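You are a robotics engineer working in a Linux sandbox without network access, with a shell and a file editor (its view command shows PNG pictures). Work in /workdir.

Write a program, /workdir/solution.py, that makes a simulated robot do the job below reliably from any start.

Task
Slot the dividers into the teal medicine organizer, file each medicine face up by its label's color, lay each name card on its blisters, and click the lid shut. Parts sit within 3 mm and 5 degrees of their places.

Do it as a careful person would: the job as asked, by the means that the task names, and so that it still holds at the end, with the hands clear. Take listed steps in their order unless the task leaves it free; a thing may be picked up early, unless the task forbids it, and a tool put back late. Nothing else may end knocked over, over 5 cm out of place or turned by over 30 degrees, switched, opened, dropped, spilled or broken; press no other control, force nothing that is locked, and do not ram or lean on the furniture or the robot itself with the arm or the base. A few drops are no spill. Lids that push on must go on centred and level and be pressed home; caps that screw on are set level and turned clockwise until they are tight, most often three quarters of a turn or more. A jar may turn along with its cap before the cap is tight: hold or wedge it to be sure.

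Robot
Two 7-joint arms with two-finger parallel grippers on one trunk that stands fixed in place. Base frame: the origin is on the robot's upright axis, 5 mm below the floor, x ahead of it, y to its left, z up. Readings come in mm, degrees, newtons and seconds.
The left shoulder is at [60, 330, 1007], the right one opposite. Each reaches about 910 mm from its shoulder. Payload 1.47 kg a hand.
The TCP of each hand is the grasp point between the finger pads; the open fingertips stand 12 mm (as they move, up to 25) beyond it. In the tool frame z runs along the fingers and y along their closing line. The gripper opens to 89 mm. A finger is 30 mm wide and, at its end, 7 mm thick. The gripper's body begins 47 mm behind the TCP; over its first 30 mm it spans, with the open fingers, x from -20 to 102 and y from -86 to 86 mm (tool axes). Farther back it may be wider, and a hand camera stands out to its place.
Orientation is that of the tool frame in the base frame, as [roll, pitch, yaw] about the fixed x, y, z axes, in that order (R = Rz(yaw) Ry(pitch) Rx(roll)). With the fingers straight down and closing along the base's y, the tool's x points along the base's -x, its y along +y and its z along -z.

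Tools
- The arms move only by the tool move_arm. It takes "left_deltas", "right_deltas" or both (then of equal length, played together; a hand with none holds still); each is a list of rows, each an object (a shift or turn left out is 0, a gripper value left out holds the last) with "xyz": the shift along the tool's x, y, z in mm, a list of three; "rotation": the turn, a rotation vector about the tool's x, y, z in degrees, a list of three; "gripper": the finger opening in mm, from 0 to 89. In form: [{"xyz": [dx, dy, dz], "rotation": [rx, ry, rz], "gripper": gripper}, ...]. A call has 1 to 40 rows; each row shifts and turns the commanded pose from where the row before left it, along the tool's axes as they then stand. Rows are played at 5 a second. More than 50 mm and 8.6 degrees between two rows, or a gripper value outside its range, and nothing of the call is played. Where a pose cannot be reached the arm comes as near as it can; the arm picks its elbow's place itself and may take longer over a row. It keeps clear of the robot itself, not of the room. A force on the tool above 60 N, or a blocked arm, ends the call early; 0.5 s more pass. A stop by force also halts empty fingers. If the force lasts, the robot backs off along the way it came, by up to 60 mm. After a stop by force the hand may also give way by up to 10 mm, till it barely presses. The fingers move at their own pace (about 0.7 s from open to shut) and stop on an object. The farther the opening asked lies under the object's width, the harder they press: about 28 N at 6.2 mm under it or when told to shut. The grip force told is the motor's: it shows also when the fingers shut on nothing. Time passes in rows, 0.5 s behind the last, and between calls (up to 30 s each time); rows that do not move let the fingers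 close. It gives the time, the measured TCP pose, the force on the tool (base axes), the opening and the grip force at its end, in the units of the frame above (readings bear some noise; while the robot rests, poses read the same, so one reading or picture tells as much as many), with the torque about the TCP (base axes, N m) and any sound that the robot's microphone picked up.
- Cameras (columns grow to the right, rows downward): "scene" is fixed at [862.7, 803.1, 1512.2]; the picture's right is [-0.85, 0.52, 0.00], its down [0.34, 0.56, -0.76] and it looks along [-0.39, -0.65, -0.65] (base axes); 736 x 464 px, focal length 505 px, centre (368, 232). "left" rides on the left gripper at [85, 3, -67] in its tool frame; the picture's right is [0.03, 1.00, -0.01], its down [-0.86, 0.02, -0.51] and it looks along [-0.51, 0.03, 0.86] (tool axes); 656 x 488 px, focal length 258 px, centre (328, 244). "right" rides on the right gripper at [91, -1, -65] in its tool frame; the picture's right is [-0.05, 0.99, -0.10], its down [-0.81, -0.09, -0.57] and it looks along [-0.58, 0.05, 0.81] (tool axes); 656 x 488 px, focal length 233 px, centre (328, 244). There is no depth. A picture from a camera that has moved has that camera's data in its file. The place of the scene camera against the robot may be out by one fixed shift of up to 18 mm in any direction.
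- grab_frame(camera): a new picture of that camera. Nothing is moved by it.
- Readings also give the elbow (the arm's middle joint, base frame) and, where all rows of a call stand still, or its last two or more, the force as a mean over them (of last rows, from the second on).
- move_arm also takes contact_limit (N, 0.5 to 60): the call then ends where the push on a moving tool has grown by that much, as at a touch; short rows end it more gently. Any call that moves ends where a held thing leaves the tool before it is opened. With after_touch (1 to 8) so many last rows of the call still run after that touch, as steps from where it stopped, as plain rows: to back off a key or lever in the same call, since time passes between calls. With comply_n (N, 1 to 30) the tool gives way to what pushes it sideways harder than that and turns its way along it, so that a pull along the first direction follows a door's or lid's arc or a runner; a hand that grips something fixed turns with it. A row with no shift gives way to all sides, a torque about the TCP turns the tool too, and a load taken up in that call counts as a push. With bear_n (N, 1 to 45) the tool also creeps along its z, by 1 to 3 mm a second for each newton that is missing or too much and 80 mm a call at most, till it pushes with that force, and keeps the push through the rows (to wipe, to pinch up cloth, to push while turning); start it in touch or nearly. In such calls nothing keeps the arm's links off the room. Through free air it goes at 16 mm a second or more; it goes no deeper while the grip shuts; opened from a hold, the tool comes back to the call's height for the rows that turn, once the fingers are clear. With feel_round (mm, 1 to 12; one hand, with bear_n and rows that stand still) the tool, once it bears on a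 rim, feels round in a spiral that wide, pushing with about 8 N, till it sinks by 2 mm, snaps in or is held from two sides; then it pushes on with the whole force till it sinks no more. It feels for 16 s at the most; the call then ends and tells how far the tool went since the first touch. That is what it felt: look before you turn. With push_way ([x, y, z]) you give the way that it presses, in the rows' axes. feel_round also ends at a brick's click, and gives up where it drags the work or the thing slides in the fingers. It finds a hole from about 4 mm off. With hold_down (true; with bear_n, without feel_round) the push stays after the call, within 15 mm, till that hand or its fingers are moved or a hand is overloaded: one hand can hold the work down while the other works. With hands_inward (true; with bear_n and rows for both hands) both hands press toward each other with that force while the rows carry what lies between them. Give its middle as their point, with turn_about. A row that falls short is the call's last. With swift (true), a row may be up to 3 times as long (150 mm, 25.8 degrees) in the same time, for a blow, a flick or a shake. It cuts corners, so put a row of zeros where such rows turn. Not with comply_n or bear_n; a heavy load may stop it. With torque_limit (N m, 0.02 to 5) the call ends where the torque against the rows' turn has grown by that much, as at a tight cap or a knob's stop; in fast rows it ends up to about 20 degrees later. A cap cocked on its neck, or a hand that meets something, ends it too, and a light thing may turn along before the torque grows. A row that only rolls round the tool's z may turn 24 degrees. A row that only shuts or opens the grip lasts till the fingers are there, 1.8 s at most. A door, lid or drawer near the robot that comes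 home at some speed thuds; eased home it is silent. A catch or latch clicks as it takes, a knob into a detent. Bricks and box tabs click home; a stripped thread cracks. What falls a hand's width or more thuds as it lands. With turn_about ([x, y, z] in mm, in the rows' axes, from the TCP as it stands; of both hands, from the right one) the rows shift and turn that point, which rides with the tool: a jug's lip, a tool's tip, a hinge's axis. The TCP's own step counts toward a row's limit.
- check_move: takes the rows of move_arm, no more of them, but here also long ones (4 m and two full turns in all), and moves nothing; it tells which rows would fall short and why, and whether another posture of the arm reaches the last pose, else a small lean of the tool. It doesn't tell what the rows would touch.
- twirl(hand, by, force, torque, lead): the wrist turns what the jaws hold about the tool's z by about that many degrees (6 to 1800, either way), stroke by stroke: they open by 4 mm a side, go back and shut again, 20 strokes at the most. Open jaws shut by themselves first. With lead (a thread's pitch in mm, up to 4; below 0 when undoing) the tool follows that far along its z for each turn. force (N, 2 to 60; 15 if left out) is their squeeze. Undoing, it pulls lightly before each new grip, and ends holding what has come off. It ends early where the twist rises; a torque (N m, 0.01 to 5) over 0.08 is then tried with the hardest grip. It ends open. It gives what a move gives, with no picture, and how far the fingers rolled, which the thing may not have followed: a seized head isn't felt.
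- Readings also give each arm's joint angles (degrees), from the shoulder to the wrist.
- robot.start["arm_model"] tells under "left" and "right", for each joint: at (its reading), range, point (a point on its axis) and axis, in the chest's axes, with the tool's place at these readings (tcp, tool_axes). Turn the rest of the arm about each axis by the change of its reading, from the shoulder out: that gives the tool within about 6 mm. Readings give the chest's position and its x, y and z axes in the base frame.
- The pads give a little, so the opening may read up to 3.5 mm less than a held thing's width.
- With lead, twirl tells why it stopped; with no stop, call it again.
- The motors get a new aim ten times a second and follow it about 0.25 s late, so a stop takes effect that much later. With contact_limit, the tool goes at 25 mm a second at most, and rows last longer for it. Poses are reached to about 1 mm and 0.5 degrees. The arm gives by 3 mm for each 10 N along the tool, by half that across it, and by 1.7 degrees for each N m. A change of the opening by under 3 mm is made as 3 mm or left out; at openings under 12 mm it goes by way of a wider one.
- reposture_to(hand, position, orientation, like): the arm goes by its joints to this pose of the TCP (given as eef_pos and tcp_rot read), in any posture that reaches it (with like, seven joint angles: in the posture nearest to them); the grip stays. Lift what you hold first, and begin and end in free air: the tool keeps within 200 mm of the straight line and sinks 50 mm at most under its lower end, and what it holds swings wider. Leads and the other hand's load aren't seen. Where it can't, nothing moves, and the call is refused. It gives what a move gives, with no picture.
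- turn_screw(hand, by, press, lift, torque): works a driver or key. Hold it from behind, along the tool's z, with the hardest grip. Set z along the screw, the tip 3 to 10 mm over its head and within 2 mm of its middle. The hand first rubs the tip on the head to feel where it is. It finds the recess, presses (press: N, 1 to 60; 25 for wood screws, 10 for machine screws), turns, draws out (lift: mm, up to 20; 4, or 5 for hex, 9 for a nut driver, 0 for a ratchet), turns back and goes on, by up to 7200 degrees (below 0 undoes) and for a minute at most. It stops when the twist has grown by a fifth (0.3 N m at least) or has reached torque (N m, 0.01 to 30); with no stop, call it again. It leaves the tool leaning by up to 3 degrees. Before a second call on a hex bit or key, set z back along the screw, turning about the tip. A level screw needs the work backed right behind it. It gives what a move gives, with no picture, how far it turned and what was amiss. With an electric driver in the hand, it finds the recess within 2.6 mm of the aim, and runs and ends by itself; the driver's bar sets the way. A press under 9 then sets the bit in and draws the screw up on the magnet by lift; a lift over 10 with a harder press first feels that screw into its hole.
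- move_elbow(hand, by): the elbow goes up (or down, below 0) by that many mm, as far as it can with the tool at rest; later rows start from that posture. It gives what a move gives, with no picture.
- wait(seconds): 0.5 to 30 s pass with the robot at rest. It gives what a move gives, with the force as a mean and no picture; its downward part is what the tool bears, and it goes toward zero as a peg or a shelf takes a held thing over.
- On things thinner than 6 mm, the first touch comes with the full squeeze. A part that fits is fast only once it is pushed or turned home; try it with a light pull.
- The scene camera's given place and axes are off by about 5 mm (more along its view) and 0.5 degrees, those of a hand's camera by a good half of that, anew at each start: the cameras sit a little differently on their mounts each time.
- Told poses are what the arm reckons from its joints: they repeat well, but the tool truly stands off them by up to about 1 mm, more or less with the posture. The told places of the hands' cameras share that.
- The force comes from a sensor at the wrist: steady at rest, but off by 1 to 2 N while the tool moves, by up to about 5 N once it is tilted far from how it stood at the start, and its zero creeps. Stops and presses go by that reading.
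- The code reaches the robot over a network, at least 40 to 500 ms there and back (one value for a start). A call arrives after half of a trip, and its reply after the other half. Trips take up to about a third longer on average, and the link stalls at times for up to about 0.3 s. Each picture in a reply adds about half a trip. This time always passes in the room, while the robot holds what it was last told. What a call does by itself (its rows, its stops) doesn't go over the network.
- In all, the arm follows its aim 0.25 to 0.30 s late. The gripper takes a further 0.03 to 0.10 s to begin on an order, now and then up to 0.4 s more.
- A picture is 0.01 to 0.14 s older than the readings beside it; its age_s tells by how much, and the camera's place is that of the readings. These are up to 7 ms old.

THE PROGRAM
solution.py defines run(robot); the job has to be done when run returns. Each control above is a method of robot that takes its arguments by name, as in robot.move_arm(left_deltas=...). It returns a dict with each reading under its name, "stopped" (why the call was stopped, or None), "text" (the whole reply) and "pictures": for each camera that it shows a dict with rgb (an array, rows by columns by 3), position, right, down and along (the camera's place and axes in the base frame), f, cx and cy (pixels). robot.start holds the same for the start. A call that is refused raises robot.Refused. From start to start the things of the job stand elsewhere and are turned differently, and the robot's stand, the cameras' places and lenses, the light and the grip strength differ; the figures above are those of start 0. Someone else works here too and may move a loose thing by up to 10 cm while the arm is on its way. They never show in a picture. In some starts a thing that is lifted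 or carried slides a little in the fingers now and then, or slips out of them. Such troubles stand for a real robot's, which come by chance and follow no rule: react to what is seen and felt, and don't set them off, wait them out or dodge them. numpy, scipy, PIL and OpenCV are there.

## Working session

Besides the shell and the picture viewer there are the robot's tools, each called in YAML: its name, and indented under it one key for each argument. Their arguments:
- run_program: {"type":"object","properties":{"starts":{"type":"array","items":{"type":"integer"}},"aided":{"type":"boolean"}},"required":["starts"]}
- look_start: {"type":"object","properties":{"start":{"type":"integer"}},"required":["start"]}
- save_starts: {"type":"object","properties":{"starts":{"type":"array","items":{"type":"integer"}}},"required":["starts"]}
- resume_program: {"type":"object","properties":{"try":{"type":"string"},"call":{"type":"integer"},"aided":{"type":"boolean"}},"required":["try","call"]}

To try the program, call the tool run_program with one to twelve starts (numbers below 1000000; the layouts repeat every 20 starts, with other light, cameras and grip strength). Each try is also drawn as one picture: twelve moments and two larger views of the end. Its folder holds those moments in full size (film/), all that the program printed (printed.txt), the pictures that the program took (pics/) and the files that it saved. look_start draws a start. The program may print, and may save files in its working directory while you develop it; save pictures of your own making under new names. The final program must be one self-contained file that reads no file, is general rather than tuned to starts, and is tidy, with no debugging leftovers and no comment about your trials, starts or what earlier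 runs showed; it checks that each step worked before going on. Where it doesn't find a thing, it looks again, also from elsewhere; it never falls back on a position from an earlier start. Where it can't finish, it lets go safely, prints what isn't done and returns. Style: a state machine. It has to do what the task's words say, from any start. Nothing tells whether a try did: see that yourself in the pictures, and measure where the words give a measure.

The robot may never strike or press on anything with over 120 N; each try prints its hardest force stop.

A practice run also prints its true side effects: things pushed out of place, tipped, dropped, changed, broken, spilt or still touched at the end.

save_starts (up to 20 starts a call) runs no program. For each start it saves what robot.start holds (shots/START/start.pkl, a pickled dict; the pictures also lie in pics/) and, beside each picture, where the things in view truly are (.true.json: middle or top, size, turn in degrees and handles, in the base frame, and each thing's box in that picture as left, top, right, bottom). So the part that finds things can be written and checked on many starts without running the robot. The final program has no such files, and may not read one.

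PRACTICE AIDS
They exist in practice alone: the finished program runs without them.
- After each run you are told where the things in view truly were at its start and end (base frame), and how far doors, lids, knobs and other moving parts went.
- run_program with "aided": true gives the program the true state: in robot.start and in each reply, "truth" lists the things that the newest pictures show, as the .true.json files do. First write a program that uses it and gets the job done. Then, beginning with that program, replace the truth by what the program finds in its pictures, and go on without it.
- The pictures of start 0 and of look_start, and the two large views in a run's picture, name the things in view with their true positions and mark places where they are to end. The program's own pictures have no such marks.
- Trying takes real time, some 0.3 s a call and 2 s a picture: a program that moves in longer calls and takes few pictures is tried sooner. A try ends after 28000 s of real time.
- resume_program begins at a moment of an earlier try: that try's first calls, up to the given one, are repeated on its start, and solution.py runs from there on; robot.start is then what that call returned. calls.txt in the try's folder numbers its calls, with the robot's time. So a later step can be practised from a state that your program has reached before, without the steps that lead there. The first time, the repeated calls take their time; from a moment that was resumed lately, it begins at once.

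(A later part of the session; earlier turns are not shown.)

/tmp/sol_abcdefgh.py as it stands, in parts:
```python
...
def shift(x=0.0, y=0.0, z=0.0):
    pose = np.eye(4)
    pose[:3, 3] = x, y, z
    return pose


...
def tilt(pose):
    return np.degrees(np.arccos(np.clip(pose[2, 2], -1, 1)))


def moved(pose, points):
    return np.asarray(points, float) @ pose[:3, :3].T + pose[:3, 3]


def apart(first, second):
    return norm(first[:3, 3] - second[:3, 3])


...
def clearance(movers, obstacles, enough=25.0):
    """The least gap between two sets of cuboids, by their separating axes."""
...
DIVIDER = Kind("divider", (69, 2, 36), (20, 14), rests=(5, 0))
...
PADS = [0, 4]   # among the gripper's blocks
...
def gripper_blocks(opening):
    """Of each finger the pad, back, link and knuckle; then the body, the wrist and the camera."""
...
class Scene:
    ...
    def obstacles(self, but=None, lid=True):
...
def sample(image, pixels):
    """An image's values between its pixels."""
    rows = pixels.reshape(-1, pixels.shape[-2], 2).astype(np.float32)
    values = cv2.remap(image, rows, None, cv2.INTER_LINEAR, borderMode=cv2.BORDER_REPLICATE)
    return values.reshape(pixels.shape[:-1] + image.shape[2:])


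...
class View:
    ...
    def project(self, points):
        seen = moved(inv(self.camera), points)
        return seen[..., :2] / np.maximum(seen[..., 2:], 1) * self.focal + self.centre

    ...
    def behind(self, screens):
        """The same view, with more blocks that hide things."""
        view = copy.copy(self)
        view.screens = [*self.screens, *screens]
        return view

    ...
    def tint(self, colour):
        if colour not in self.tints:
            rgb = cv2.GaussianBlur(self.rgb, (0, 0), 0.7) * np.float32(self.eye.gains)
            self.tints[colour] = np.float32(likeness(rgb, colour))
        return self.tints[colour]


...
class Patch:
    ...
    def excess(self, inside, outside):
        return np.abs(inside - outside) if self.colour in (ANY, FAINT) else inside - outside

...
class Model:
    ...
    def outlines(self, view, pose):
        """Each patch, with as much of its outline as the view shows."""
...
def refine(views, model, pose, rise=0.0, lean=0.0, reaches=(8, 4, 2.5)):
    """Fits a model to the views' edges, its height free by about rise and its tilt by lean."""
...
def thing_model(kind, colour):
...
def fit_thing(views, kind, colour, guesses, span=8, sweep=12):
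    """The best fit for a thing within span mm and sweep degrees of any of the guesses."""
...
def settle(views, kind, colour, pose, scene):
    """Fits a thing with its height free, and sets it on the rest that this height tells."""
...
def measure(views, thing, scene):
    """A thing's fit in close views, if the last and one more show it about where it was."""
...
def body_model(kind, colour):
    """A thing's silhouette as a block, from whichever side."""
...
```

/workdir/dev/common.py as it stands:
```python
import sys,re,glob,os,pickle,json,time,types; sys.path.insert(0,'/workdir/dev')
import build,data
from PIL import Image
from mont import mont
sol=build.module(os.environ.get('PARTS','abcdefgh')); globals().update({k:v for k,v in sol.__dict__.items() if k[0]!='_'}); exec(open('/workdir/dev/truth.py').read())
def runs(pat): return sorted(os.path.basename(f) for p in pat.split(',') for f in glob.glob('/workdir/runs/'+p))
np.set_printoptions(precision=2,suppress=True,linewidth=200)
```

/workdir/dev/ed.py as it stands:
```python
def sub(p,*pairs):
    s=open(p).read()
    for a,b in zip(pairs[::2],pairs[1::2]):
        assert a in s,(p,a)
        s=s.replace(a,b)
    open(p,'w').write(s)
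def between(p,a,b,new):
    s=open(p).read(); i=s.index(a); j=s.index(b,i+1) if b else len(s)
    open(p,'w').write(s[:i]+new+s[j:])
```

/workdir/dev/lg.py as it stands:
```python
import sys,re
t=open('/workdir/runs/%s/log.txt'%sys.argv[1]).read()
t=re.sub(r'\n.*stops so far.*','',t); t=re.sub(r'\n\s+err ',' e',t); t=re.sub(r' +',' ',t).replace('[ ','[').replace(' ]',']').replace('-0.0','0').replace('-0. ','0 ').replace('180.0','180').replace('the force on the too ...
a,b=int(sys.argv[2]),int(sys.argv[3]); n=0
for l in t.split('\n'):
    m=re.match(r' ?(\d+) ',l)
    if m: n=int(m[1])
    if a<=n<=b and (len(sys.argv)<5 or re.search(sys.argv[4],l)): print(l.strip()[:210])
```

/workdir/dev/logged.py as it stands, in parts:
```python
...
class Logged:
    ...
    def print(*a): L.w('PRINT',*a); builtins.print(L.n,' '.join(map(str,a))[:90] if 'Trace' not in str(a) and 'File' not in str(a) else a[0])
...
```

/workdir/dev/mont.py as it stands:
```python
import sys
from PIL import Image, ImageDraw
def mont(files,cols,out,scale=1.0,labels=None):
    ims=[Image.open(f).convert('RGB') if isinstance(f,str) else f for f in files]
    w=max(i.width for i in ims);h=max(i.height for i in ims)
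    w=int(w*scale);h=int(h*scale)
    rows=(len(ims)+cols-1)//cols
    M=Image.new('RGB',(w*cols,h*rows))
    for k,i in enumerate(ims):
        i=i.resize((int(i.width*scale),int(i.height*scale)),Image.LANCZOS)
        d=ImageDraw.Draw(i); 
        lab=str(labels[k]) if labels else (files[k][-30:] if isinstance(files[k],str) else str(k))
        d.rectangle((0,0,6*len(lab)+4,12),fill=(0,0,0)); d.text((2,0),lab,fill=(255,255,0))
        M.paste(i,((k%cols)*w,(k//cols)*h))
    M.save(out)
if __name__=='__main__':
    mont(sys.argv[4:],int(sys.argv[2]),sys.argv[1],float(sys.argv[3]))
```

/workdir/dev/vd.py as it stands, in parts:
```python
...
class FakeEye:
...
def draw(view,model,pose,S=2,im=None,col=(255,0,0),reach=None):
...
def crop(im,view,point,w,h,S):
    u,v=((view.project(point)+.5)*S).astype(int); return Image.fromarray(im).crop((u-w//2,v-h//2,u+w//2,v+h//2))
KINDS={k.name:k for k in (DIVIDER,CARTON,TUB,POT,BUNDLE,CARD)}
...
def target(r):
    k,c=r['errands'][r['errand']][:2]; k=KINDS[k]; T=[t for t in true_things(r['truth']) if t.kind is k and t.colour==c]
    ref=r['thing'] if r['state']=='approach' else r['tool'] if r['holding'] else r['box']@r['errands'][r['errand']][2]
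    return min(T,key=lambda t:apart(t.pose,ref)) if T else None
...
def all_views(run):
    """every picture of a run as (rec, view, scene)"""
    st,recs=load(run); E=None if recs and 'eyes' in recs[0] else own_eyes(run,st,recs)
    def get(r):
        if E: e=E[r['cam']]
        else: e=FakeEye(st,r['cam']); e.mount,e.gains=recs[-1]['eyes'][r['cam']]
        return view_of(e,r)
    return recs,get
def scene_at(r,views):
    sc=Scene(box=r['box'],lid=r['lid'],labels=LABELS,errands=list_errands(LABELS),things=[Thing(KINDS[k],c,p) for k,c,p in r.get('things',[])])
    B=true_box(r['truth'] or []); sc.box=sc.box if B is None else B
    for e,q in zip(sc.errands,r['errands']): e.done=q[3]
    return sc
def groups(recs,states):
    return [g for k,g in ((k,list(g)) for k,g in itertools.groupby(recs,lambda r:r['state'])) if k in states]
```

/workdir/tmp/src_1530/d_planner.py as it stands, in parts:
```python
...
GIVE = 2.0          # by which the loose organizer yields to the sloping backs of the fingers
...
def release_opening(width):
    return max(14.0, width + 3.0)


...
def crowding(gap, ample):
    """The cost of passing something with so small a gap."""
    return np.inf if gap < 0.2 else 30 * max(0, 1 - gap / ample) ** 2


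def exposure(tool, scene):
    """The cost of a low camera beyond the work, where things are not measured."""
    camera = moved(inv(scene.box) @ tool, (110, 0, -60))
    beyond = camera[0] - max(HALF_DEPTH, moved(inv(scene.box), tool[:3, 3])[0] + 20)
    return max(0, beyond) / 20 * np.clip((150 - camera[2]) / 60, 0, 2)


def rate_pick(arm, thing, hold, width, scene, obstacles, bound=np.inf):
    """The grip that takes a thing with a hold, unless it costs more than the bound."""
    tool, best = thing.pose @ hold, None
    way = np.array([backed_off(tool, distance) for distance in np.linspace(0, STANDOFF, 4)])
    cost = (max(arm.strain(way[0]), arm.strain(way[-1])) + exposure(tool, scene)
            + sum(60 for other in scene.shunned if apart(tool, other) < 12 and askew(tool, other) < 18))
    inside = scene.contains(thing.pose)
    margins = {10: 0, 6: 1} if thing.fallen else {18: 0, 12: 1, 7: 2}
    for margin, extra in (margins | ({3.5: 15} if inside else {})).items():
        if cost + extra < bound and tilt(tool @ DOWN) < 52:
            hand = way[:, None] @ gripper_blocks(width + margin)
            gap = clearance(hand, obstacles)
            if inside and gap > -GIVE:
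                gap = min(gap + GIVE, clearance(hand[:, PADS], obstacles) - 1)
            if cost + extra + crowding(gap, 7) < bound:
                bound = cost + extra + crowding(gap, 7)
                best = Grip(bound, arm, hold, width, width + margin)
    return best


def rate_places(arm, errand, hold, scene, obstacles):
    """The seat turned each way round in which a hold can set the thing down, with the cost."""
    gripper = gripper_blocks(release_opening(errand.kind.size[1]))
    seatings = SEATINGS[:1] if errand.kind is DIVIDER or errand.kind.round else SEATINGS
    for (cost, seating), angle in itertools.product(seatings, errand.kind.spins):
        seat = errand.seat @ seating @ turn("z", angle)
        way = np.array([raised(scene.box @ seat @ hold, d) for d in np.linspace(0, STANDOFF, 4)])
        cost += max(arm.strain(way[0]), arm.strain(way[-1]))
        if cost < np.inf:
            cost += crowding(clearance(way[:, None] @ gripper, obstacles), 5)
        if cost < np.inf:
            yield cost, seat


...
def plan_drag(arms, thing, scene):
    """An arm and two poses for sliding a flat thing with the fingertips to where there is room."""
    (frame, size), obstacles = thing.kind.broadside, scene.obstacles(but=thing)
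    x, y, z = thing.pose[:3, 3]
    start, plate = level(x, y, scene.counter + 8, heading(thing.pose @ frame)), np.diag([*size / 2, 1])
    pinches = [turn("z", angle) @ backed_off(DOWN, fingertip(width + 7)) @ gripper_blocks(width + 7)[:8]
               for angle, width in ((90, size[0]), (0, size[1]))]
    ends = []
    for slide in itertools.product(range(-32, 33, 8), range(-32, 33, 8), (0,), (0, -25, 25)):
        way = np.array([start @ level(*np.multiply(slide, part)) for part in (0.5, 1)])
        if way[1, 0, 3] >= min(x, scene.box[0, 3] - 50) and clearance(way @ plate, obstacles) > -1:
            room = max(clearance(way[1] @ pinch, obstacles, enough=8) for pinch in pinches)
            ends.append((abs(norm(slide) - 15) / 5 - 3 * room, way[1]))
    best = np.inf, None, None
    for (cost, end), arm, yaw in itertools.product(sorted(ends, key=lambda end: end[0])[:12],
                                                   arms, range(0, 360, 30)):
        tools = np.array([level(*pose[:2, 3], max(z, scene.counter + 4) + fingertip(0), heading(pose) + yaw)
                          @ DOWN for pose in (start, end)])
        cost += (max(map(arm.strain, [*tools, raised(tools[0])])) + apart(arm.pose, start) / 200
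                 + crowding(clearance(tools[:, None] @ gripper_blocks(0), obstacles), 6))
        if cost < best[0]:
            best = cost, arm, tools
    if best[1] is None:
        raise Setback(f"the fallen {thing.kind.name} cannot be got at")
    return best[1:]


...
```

```bash
cd /workdir/dev && python3 - <<'E'
from ed import *
sub('src/d_planner.py','''            hand = way[:, None] @ gripper_blocks(width + margin)
            gap = clearance(hand, obstacles)
            if inside and gap > -GIVE:
                gap = min(gap + GIVE, clearance(hand[:, PADS], obstacles) - 1)
''','''            gap = room(way, width + margin, obstacles, inside)
''','''def exposure(''','''def room(way, opening, obstacles, inside):
    """The gap that the hand has at some poses, inside the organizer or out of it."""
    hand = way[:, None] @ gripper_blocks(opening)
    gap = clearance(hand, obstacles)
    if inside and gap > -GIVE:
        gap = min(gap + GIVE, clearance(hand[:, PADS], obstacles) - 1)
    return gap


def exposure(''','''    gripper = gripper_blocks(release_opening(errand.kind.size[1]))
''','''    opening = release_opening(errand.kind.size[1])
''','cost += crowding(clearance(way[:, None] @ gripper, obstacles), 5)','cost += crowding(room(way, opening, obstacles, True), 7)',
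'''            room = max(clearance(way[1] @ pinch, obstacles, enough=8) for pinch in pinches)
            ends.append((abs(norm(slide) - 15) / 5 - 3 * room, way[1]))''','''            gap = max(clearance(way[1] @ pinch, obstacles, enough=8) for pinch in pinches)
            ends.append((abs(norm(slide) - 15) / 5 - 3 * gap, way[1]))''')
E
python3 t_plan.py; python3 lg.py 027_start422 29 132 'FIT|CHK|BOX|PRINT|STOP|--|g [0-9]' | cut -c1-170
```

```text
0 2.6s divw r c17 l20 g6.2 | carr [  -0.   -0. -180.] b21 l c21 l0 g5.7 | namb r c29 l20 g8.1 | namg r c28 l20 g8.1
1 2.3s carr [  -0.   -0. -180.] b21 l c21 l0 g11.7
2 3.8s carr [4. 0. 0.] b28 l c29 l10 g14.5 | blip l c21 l25 g4.1 | namg r c39 l25 g4.2
3 2.3s carr [0. 0. 0.] b21 l c21 l0 g11.7
4 2.8s carr [4. 0. 0.] b27 l c41 l20 g12.5
5 2.3s carr [0. 0. 0.] b21 l c20 l0 g11.7
6 2.1s carr [  -0.   -0. -180.] b21 l c21 l0 g11.7
7 2.2s carr [  -0.   -0. -180.] b21 l c20 l0 g8.7
8 2.3s carr [0. 0. 0.] b21 l c21 l0 g11.7
9 2.3s carr [0. 0. 0.] b21 r c23 l0 g11.0
10 3.2s carr [  -0.   -0. -180.] b21 l c25 l0 g11.7
11 2.5s carr [  0.   0. 180.] b21 l c23 l0 g11.7
12 2.6s carr [ 4. -0.  0.] b27 l c62 l20 g1.9
13 2.5s carr [0. 0. 0.] b21 l c21 l0 g11.7
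14 2.3s carr [  0.   0. 180.] b21 l c27 l0 g7.9
15 3.3s carr [0. 0. 0.] b21 l c20 l0 g5.9
16 2.9s carr [  -0.   -0. -180.] b21 l c21 l0 g11.7
17 2.6s carr [  0.   0. 180.] b21 l c20 l0 g11.7
18 2.5s carr [  -0.   -0. -180.] b21 l c21 l0 g11.7
19 3.0s carr [0. 0. 0.] b21 l c19 l0 g11.7 | namg r c33 l25 g4.7
29 80.3 r n16 415.1 -114.7 954.4 | -179.7 0.1 3.2 | F -0.1 0.2 -0.6 | g 20.0 o 19.6 0.0 el 1303 j -7 -12 36 8 tw 201 e[0 0.1 -0.1] [0.3 -0.1 -0.]
31 81.7 r n3 462.6 -162.3 929.7 | 179.8 0.1 3.1 | F -0.1 0.3 0.0 | g 20.0 o 19.6 0.1 el 1303 j -10 -4 32 3 tw 198 e[-0.2 0.3 -0.4] [-0.2 -0.1 0.1]
FIT divider 0.80 2 off 330.9 3.3 E [4.4 0.1 -0.8] 0.7
-- grasp
35 87.4 r n2 459.2 -163.5 867.2 | -179.6 0.0 3.9 | F -0.1 -0.1 -0.1 | g 0.0 o 1.9 24.4 el 1299 j -10 1 32 -0 tw 199
-- carry
BOX 0.95 626 moved 0.8 E [-2.3 0.2 -1.4] 0.1
-- place
40 98.1 r n12 505.2 164.5 907.0 | -179.9 0.1 -173.2 | F -0.1 0.0 -0.3 | g o 1.9 23.8 el 1159 j 22 52 47 -36 tw 57 cont=7 STOP row 7 (right hand): force; the commanded pos
41 99.6 r n15 505.3 164.8 905.6 | 180 -0.1 -173.1 | F 0.0 -0.3 -0.4 | g o 1.9 24.2 el 1158 j 22 52 47 -36 tw 57 cont=7 STOP row 4 (right hand): force; the commanded pose 
-- carry
BOX 0.95 628 moved 0.4 E [-2.3 0.3 -1.] 0.1
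-- place
47 105.2 r n11 505.2 163.6 905.0 | 179.7 0.3 -173.1 | F -0.2 -0.1 -0.1 | g o 1.9 24.8 el 1161 j 22 52 47 -36 tw 57 cont=7 STOP row 6 (right hand): force; the commanded po
48 106.7 r n14 505.6 164.2 903.0 | 179.6 0.1 -173.1 | F 0.0 -0.3 -0.3 | g o 1.9 24.3 el 1160 j 22 52 47 -36 tw 57 cont=7 STOP row 5 (right hand): force; the commanded pos
-- carry
BOX 0.95 629 moved 0.2 E [-2.2 0.3 -1.2] 0.1
-- place
54 113.2 r n11 509.2 164.7 901.1 | 179.9 -0.2 -173.1 | F 0.1 -0.1 -0.7 | g o 1.9 24.2 el 1155 j 23 53 46 -35 tw 56 cont=7 STOP row 8 (right hand): force; the commanded po
55 114.9 r n13 508.1 164.7 898.9 | 179.8 -0.4 -173.0 | F 0.0 0.0 -0.2 | g o 1.9 24.0 el 1155 j 23 53 46 -35 tw 56 cont=7 STOP row 5 (right hand): force; the commanded pos
-- carry
BOX 0.95 593 moved 0.2 E [-2.4 0.2 -1.3] 0.1
-- place
61 121.1 r n12 503.1 163.9 898.5 | 180 -0.2 -173.0 | F -0.2 -0.2 -0.1 | g o 1.9 24.3 el 1160 j 23 52 46 -35 tw 57 cont=7 STOP row 8 (right hand): force; the commanded pos
62 122.6 r n12 503.3 164.5 897.7 | 179.9 -0.1 -173.0 | F 0.0 0.0 -0.4 | g o 1.9 24.2 el 1160 j 23 52 45 -35 tw 57 cont=7 STOP row 5 (right hand): force; the commanded pos
-- carry
BOX 0.95 628 moved 0.3 E [-2.2 0.4 -1.3] 0.1
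-- place
68 128.8 r n11 505.3 166.3 896.3 | 179.9 -0.1 -173.0 | F 0.2 -0.1 -0.3 | g o 1.9 24.2 el 1158 j 24 52 45 -34 tw 57 cont=7 STOP row 8 (right hand): force; the commanded po
69 130.3 r n11 505.1 166.4 894.8 | 179.9 -0.1 -173.0 | F 0.2 0.1 0.0 | g o 1.9 23.9 el 1158 j 24 52 44 -34 tw 57 cont=7 STOP row 5 (right hand): force; the commanded pose
-- carry
BOX 0.95 624 moved 0.4 E [-2.4 0.2 -1.] 0.1
-- place
75 136.8 r n12 505.9 163.2 894.2 | 179.6 -0.1 -172.6 | F 0.1 0.1 -0.2 | g o 1.9 24.2 el 1161 j 23 51 44 -34 tw 56 cont=7 STOP row 10 (right hand): force; the commanded po
76 138.3 r n10 505.5 162.7 892.9 | -179.9 0.1 -172.6 | F 0.1 0.0 -0.2 | g o 1.9 24.0 el 1161 j 23 51 44 -34 tw 56 cont=7 STOP row 5 (right hand): force; the commanded pos
-- carry
BOX 0.95 629 moved 0.3 E [-1.5 0.2 -1.2] 0.1
-- place
82 144.9 r n11 510.0 165.2 891.0 | -179.9 0.1 -172.6 | F 0.0 -0.1 0.2 | g o 1.9 23.4 el 1156 j 24 52 43 -34 tw 56 cont=7 STOP row 9 (right hand): force; the commanded pos
83 146.3 r n9 510.0 165.2 891.0 | -179.9 0.1 -172.6 | F -0.1 -0.1 0.2 | g o 1.9 24.1 el 1156 j 24 52 43 -34 tw 56 cont=7 STOP row 4 (right hand): force; the commanded pos
-- carry
BOX 0.96 595 moved 0.4 E [-2.2 -0.7 -1.3] 0.1
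-- place
89 152.9 r n12 500.6 163.9 893.5 | 179.7 -0.2 -173.1 | F -0.3 0.0 -0.5 | g o 1.9 24.1 el 1165 j 23 50 43 -33 tw 57 cont=7 STOP row 10 (right hand): force; the commanded p
90 154.4 r n10 500.6 164.4 892.6 | 180 -0.4 -172.7 | F 0.2 0.1 -0.3 | g o 1.9 24.2 el 1163 j 24 51 43 -33 tw 56 cont=7 STOP row 4 (right hand): force; the commanded pose 
PRINT place: the white divider does not go down to its seat
-- let_go
94 165.8 r n13 459.5 -163.0 870.7 | -179.8 0.0 3.7 | F -0.1 -0.1 -0.8 | g o 1.9 24.2 el 1299 j -0 1 23 -0 tw 199 cont=4 STOP row 13 (right hand): force; the commanded pos
95 167.1 r n2 459.5 -163.0 870.7 | -179.8 0.0 3.7 | F 0.0 -0.1 -0.8 | g 14.0 o 13.9 0.0 el 1299 j -0 1 23 -0 tw 199
-- search
97 175.1 r n21 477.2 93.0 970.1 | -179.8 -0.1 145.3 | F -0.4 -0.2 -0.7 | g 89.0 o 88.8 0.0 el 1243 j 17 29 38 -18 tw 91 e[0.4 0.6 -0.4] [0.2 0.1 0.1]
BOX 0.95 648 moved 1.0 E [-2.1 0.3 -1.] 0.0
99 177.2 r n6 458.2 -80.6 999.4 | 179.8 0.0 152.0 | F 0.0 0.0 -0.7 | g 89.0 o 88.8 0.0 el 1301 j -6 -1 38 1 tw 59 e[-0.1 -0.3 0.6] [-0.2 0 0.1]
101 179.2 r n6 634.9 -118.2 999.5 | -179.7 0.1 160.3 | F -0.2 0.1 -0.5 | g 89.0 o 88.8 0.0 el 1233 j -2 32 32 -17 tw 49 e[-0.3 1. 0.5] [0.3 -0.1 -0.1]
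103 182.6 r n13 533.7 -202.3 1000.0 | -179.9 -0.4 75.2 | F 0.0 -0.1 -0.8 | g 89.0 o 88.8 0.0 el 1297 j -7 3 22 -1 tw 121 e[-0.3 0. -0.] [0.1 0.4 -0.1]
105 184.5 r n5 585.6 -54.3 999.1 | 179.8 -0.1 47.6 | F 0.0 0.0 -0.6 | g 89.0 o 88.8 0.1 el 1251 j 10 25 24 -10 tw 166 e[-0.2 -0.4 0.9] [-0.2 0.1 0.1]
107 186.3 r n5 463.3 31.1 970.6 | 179.9 0.2 71.9 | F -0.2 -0.2 -0.6 | g 89.0 o 88.8 0.0 el 1276 j 11 16 35 -10 tw 157 e[-0.6 -1.2 -0.6] [-0.1 -0.2 -0.1]
110 193.9 l n16 469.9 152.7 971.0 | 180 0.3 -123.2 | F 0.5 -0.2 0.3 | g 89.0 o 88.8 0.1 el 1303 j 4 -5 19 1 tw 79 e[0. -0.2 -1.] [0 -0.3 -0.2]
BOX 0.94 636 moved 2.5 E [0.2 -0.7 -0.5] -0.5
112 195.8 l n5 413.8 317.2 999.1 | -180 -0.1 -122.5 | F 0.5 -0.1 0.0 | g 89.0 o 88.8 0.0 el 1296 j -5 -24 6 3 tw 57 e[-0.8 -0.1 1.4] [0 0.1 0.3]
114 198.0 l n6 575.5 396.4 1000.8 | 179.9 -0.3 -132.6 | F 0.6 -0.2 0.4 | g 89.0 o 88.8 0.1 el 1289 j -8 9 1 0 tw 40 e[-0.8 0.5 -0.3] [-0.1 0.3 -0.1]
116 201.5 l n14 457.7 451.5 1000.3 | -179.7 -0.4 -42.8 | F 0.7 -0.3 0.4 | g 89.0 o 88.8 0.0 el 1305 j -14 -12 -3 -0 tw 121 e[0.5 1. 0.2] [0.3 0.4 -0.1]
118 203.3 l n5 543.6 321.5 999.3 | -180 0.2 -20.9 | F 0.5 -0.2 0.1 | g 89.0 o 88.8 0.1 el 1298 j -6 2 7 -0 tw 160 e[0. -0.1 1.2] [0 -0.2 -0.1]
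120 205.0 l n5 445.6 210.0 970.7 | 179.8 0.3 -47.5 | F 0.5 -0.1 0.4 | g 89.0 o 88.8 0.1 el 1304 j 2 -13 14 3 tw 147 e[-0.4 -0.3 -0.2] [-0.2 -0.3 0.2]
-- approach white divider cost 6 lean 0
123 244.2 r n28 488.0 -57.3 953.7 | 180 0.2 179.1 | F -0.1 -0.2 -0.2 | g 20.0 o 19.9 0.1 el 1290 j 24 8 9 -2 tw 34 e[-0.9 0.8 -0.1] [0. -0.2 0.3]
125 245.5 r n3 442.1 -108.5 927.9 | -179.8 -0.1 179.6 | F -0.1 0.2 -0.3 | g 20.0 o 19.9 0.1 el 1302 j 22 -3 8 0 tw 30 e[-0.5 -0.9 0.7] [0.2 0.1 -0.2]
FIT divider 0.70 2 off 279.5 7.6 E [16.7 -0.6 -0.5] 0
-- grasp
129 251.2 r n2 443.3 -107.5 866.5 | -179.7 -0.2 179.1 | F 0.2 0.1 -0.4 | g 0.0 o 1.9 24.3 el 1297 j 22 3 8 -1 tw 32
130 252.8 r n4 443.7 -107.8 929.1 | -179.8 -0.1 179.1 | F 0.2 -0.1 -0.5 | g o 0.0 23.2 el 1302 j 22 -2 8 0 tw 31 STOP row 4 (right hand): the held thing left the tool; e[
PRINT grasp: the white divider slipped out of the fingers
-- let_go
-- search
132 258.6 r n10 453.1 139.8 970.1 | -179.8 0.1 120.2 | F 0.0 -0.3 -0.5 | g 89.0 o 88.8 0.0 el 1237 j 40 29 14 -7 tw 114 e[0.1 -0.6 0.4] [0.2 -0.1 -0.1]
```

```bash
cd /workdir/dev && cat > t_show.py <<'E'
from vd import *
# show measure() on approach/check groups: RUN n RUN n ...
ims=[];lab=[]
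for a in sys.argv[1:]:
    if '_' in a: recs,get=all_views(a); run=a; continue
    g=next(g for g in groups(recs,('approach','check')) if g[-1]['n']>=int(a)); g=[r for r in g if r['n']>=int(a)-2][:2]; r=g[-1]
    V=[get(q) for q in g]; sc=scene_at(r,V); k,c,seat,_=r['errands'][r['errand']]; k=KINDS[k]; t=target(r) if r['truth'] else None
    sc.things=[u for u in sc.things if apart(u.pose,r['thing'])>1]; sc.box=r['box']; V=[v.behind(sc.obstacles(lid=False)) for v in V]
    P=settle(V,k,c,fit_thing(V,k,c,[r['thing']]).pose,sc); print(run,a,t and ((inv(t.pose)@r['thing'])[:3,3],(inv(t.pose)@P)[:3,3]))
    for v in V:
        ims+=[crop(draw(v,None,P,S=3),v,P[:3,3],400,440,3),crop(draw(v,thing_model(k,c),P,S=3,reach=2.5),v,P[:3,3],400,440,3)]; lab+=[run+' '+a]*2
mont(ims,4,'../tmp/m.png',1,lab)
E
python3 t_show.py 027_start422 32 126 027_start415 58
```

```text
027_start422 32 (array([ 1.13, -1.05, -0.82]), array([ 4.37,  0.15, -0.82]))
027_start422 126 (array([19.41, -1.1 , -0.53]), array([16.65, -0.64, -0.53]))
027_start415 58 (array([-37.84, 157.21, -22.23]), array([-24.12, 162.79,  -3.93]))
```

View /workdir/tmp/m.png

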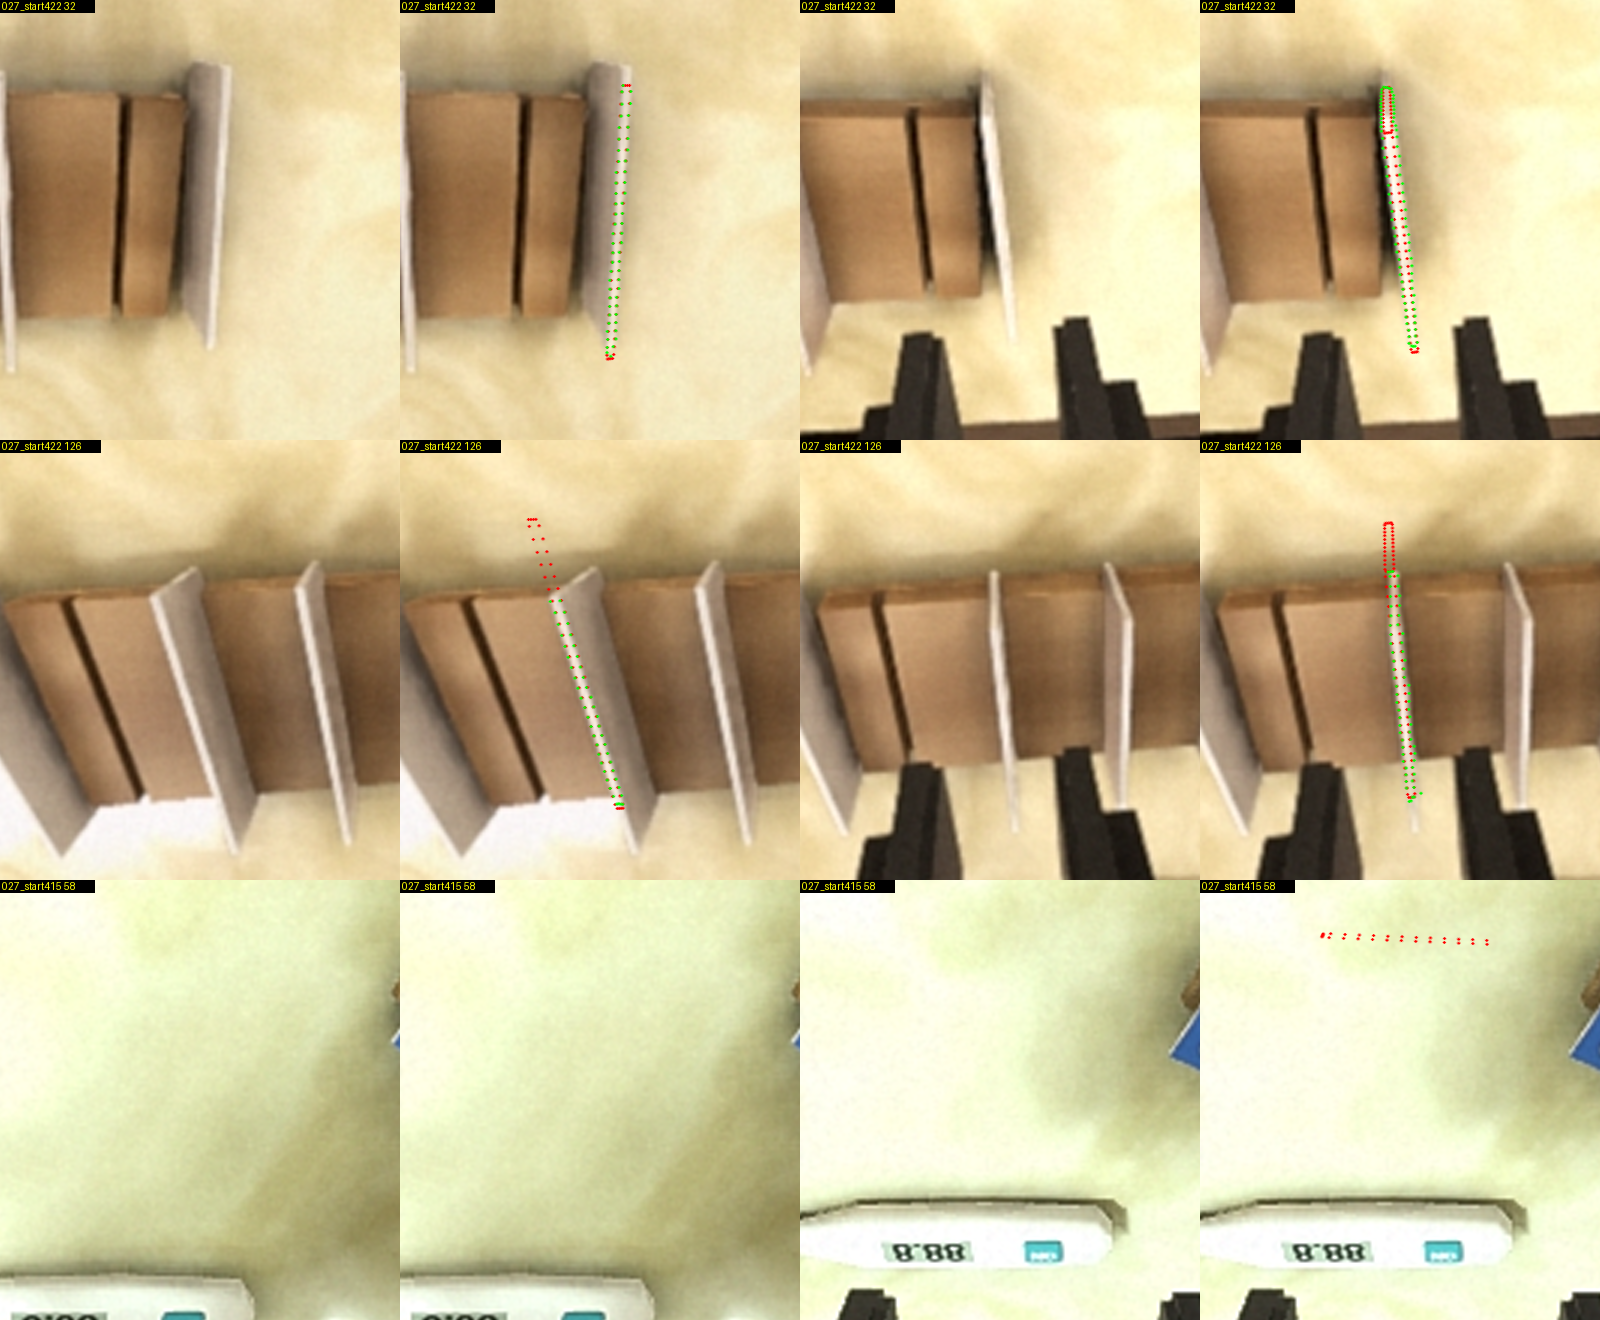

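```bash
cd /workdir/dev && cat > t_slide.py <<'E'
import os; os.environ['OMP_NUM_THREADS']='1'
from vd import *
from multiprocessing import Pool
M=thing_model(DIVIDER,'white'); BM=body_model(DIVIDER,'white'); S=np.arange(-25,25.1,.5)
def curves(V,P):
    off=np.outer(S,P[:3,0]); out={}
    for mg in(.8,1.5):
        for nm,m in(('r',M),('b',BM)):
            for view in V:
                for patch,(pts,outw,_) in m.outlines(view,P):
                    ins,ou=(sample(view.tint(patch.colour),view.project(moved(P,pts+w*outw)+off[:,None])) for w in(-min(mg,min(patch.size[:2])/2),mg))
                    ex=patch.excess(ins,ou); end=np.abs(outw[:,0])>.5
                    for cl in(.25,.5,1):
                        for e in(0,1): out[nm,mg,cl,e]=out.get((nm,mg,cl,e),0)+np.clip(ex[:,end==e]/cl,-1,1).sum(1)
    return out
def one(run):
    out=[]
    try: recs,get=all_views(run)
    except Exception as e: return out
    for g in groups(recs,('approach','check')):
        g=g[:2]; r=g[-1]
        if len(g)<2 or not r['truth'] or tilt(r['thing'])>15 or r['errands'][r['errand']][0]!='divider': continue
        t=target(r)
        if t is None or t.tilt>5 or apart(t.pose,r['thing'])>25: continue
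        V=[get(q) for q in g]; sc=scene_at(r,V); sc.things=[u for u in sc.things if apart(u.pose,r['thing'])>1]; V=[v.behind(sc.obstacles(lid=False)) for v in V]
        P=refine(V,M,fit_thing(V,DIVIDER,'white',[t.pose],span=3,sweep=3).pose,rise=15,reaches=(6,4,2.5)).pose; P=P@shift(-(inv(t.pose)@P)[0,3])
        out.append((run,r['n'],r['state'],curves(V,P)))
    return out
cv2.setNumThreads(1)
R=sum(Pool(2).map(one,runs(sys.argv[1]),1),[]); pickle.dump(R,open('../tmp/slide.pkl','wb')); print(len(R))
res=[]
for mg,cr,cb,wre,wb,wbe in itertools.product((.8,1.5),(.25,.5,1),(.25,.5,1),(1,2),(0,1),(0,1,2)):
    E=[];Mg=[]
    for run,n,s,c in R:
        g=lambda *k:c.get(k,0)
        y=g('r',mg,cr,0)+wre*g('r',mg,cr,1)+wb*g('b',mg,cb,0)+wbe*g('b',mg,cb,1); y=np.convolve(y,(1,2,3,2,1),'same')/9; E.append(S[y.argmax()]); Mg.append(y[abs(S)<3].max()-y[abs(S)>4].max())
    E=np.array(E); res.append((-np.sort(Mg)[:5].mean(),(abs(E)>3).sum(),E.std(),mg,cr,cb,wre,wb,wbe))
print(np.array(sorted(res)[:12])); print(np.array([r for r in res if r[6:]==(1,1,1)]))
E
time python3 t_slide.py '009_*,012_*,016_*,018_*,024_*,027_*'
```

```text
185
[[-8.49  0.    0.78  1.5   0.5   0.25  2.    1.    2.  ]
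 [-8.49  0.    0.8   1.5   0.5   0.25  2.    1.    1.  ]
 [-8.48  0.    0.81  1.5   0.5   0.25  2.    1.    0.  ]
 [-8.43  0.    0.79  1.5   0.5   1.    2.    1.    2.  ]
 [-8.43  0.    0.79  1.5   0.5   1.    2.    1.    1.  ]
 [-8.43  0.    0.8   1.5   0.5   1.    2.    1.    0.  ]
 [-8.4   0.    0.79  1.5   0.5   0.5   2.    1.    2.  ]
 [-8.4   0.    0.79  1.5   0.5   0.5   2.    1.    1.  ]
 [-8.4   0.    0.8   1.5   0.5   0.5   2.    1.    0.  ]
 [-8.07  0.    0.8   0.8   0.25  1.    2.    1.    2.  ]
 [-8.05  0.    0.8   0.8   0.25  0.5   2.    1.    2.  ]
 [-8.02  0.    0.79  0.8   0.25  0.25  2.    1.    2.  ]]
[[-3.89  0.    0.81  0.8   0.25  0.25  1.    1.    1.  ]
 [-3.61  0.    0.81  0.8   0.25  0.5   1.    1.    1.  ]
 [-3.4   0.    0.81  0.8   0.25  1.    1.    1.    1.  ]
 [-3.27  0.    0.78  0.8   0.5   0.25  1.    1.    1.  ]
 [-3.02  0.    0.81  0.8   0.5   0.5   1.    1.    1.  ]
 [-2.87  0.    0.78  0.8   0.5   1.    1.    1.    1.  ]
 [-1.68  0.    0.81  0.8   1.    0.25  1.    1.    1.  ]
 [-1.54  1.    1.85  0.8   1.    0.5   1.    1.    1.  ]
 [-1.02  1.    1.85  0.8   1.    1.    1.    1.    1.  ]
 [-4.17  0.    0.85  1.5   0.25  0.25  1.    1.    1.  ]
 [-4.39  0.    0.87  1.5   0.25  0.5   1.    1.    1.  ]
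 [-4.37  0.    0.85  1.5   0.25  1.    1.    1.    1.  ]
 [-4.36  0.    0.79  1.5   0.5   0.25  1.    1.    1.  ]
 [-4.89  0.    0.79  1.5   0.5   0.5   1.    1.    1.  ]
 [-4.62  0.    0.79  1.5   0.5   1.    1.    1.    1.  ]
 [-3.06  0.    0.75  1.5   1.    0.25  1.    1.    1.  ]
 [-3.5   0.    0.78  1.5   1.    0.5   1.    1.    1.  ]
 [-3.41  0.    0.8   1.5   1.    1.    1.    1.    1.  ]]
real	0m22.373s
user	0m41.491s
sys	0m0.680s
```

```bash
cd /workdir && ls dev dev/src && wc -l dev/src/*
```

```text
dev:
aided.py
build.py
cal_all.py
cal_box.py
cal_box2.py
cal_box3.py
cal_fingers.py
cal_mount.py
common.py
data.py
e1.py
e2.py
e3.py
e4.py
ed.py
g1.py
g2.py
g3.py
g4.py
g5.py
hist.py
inject.py
lg.py
lint.py
logged.py
mk_eyes.py
mont.py
moves.py
pinches.py
post.py
pp.py
resume.py
slides.py
src
summ.py
t_b1.py
t_b2.py
t_b3.py
t_box.py
t_carry.py
t_check.py
t_dec.py
t_div.py
t_div2.py
t_div3.py
t_drops.py
t_fallen.py
t_fallen2.py
t_fill.py
t_hand.py
t_hover.py
t_lost.py
t_meas.py
t_plan.py
t_post.py
t_ribs.py
t_show.py
t_slide.py
t_stats.py
t_survey.py
t_tour.py
t_tumble.py
truth.py
vd.py
vlib.py
x_div.py
x_drops.py
x_pinch.py
x_pinch2.py
x_pinch3.py
x_press.py
xlib.py

dev/src:
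a_geometry.py
b_parts.py
c_arm.py
d_planner.py
e_views.py
f_finding.py
g_fallen.py
h_job.py
  111 dev/src/a_geometry.py
  183 dev/src/b_parts.py
  143 dev/src/c_arm.py
  314 dev/src/d_planner.py
  297 dev/src/e_views.py
  218 dev/src/f_finding.py
  119 dev/src/g_fallen.py
  547 dev/src/h_job.py
 1932 total
```

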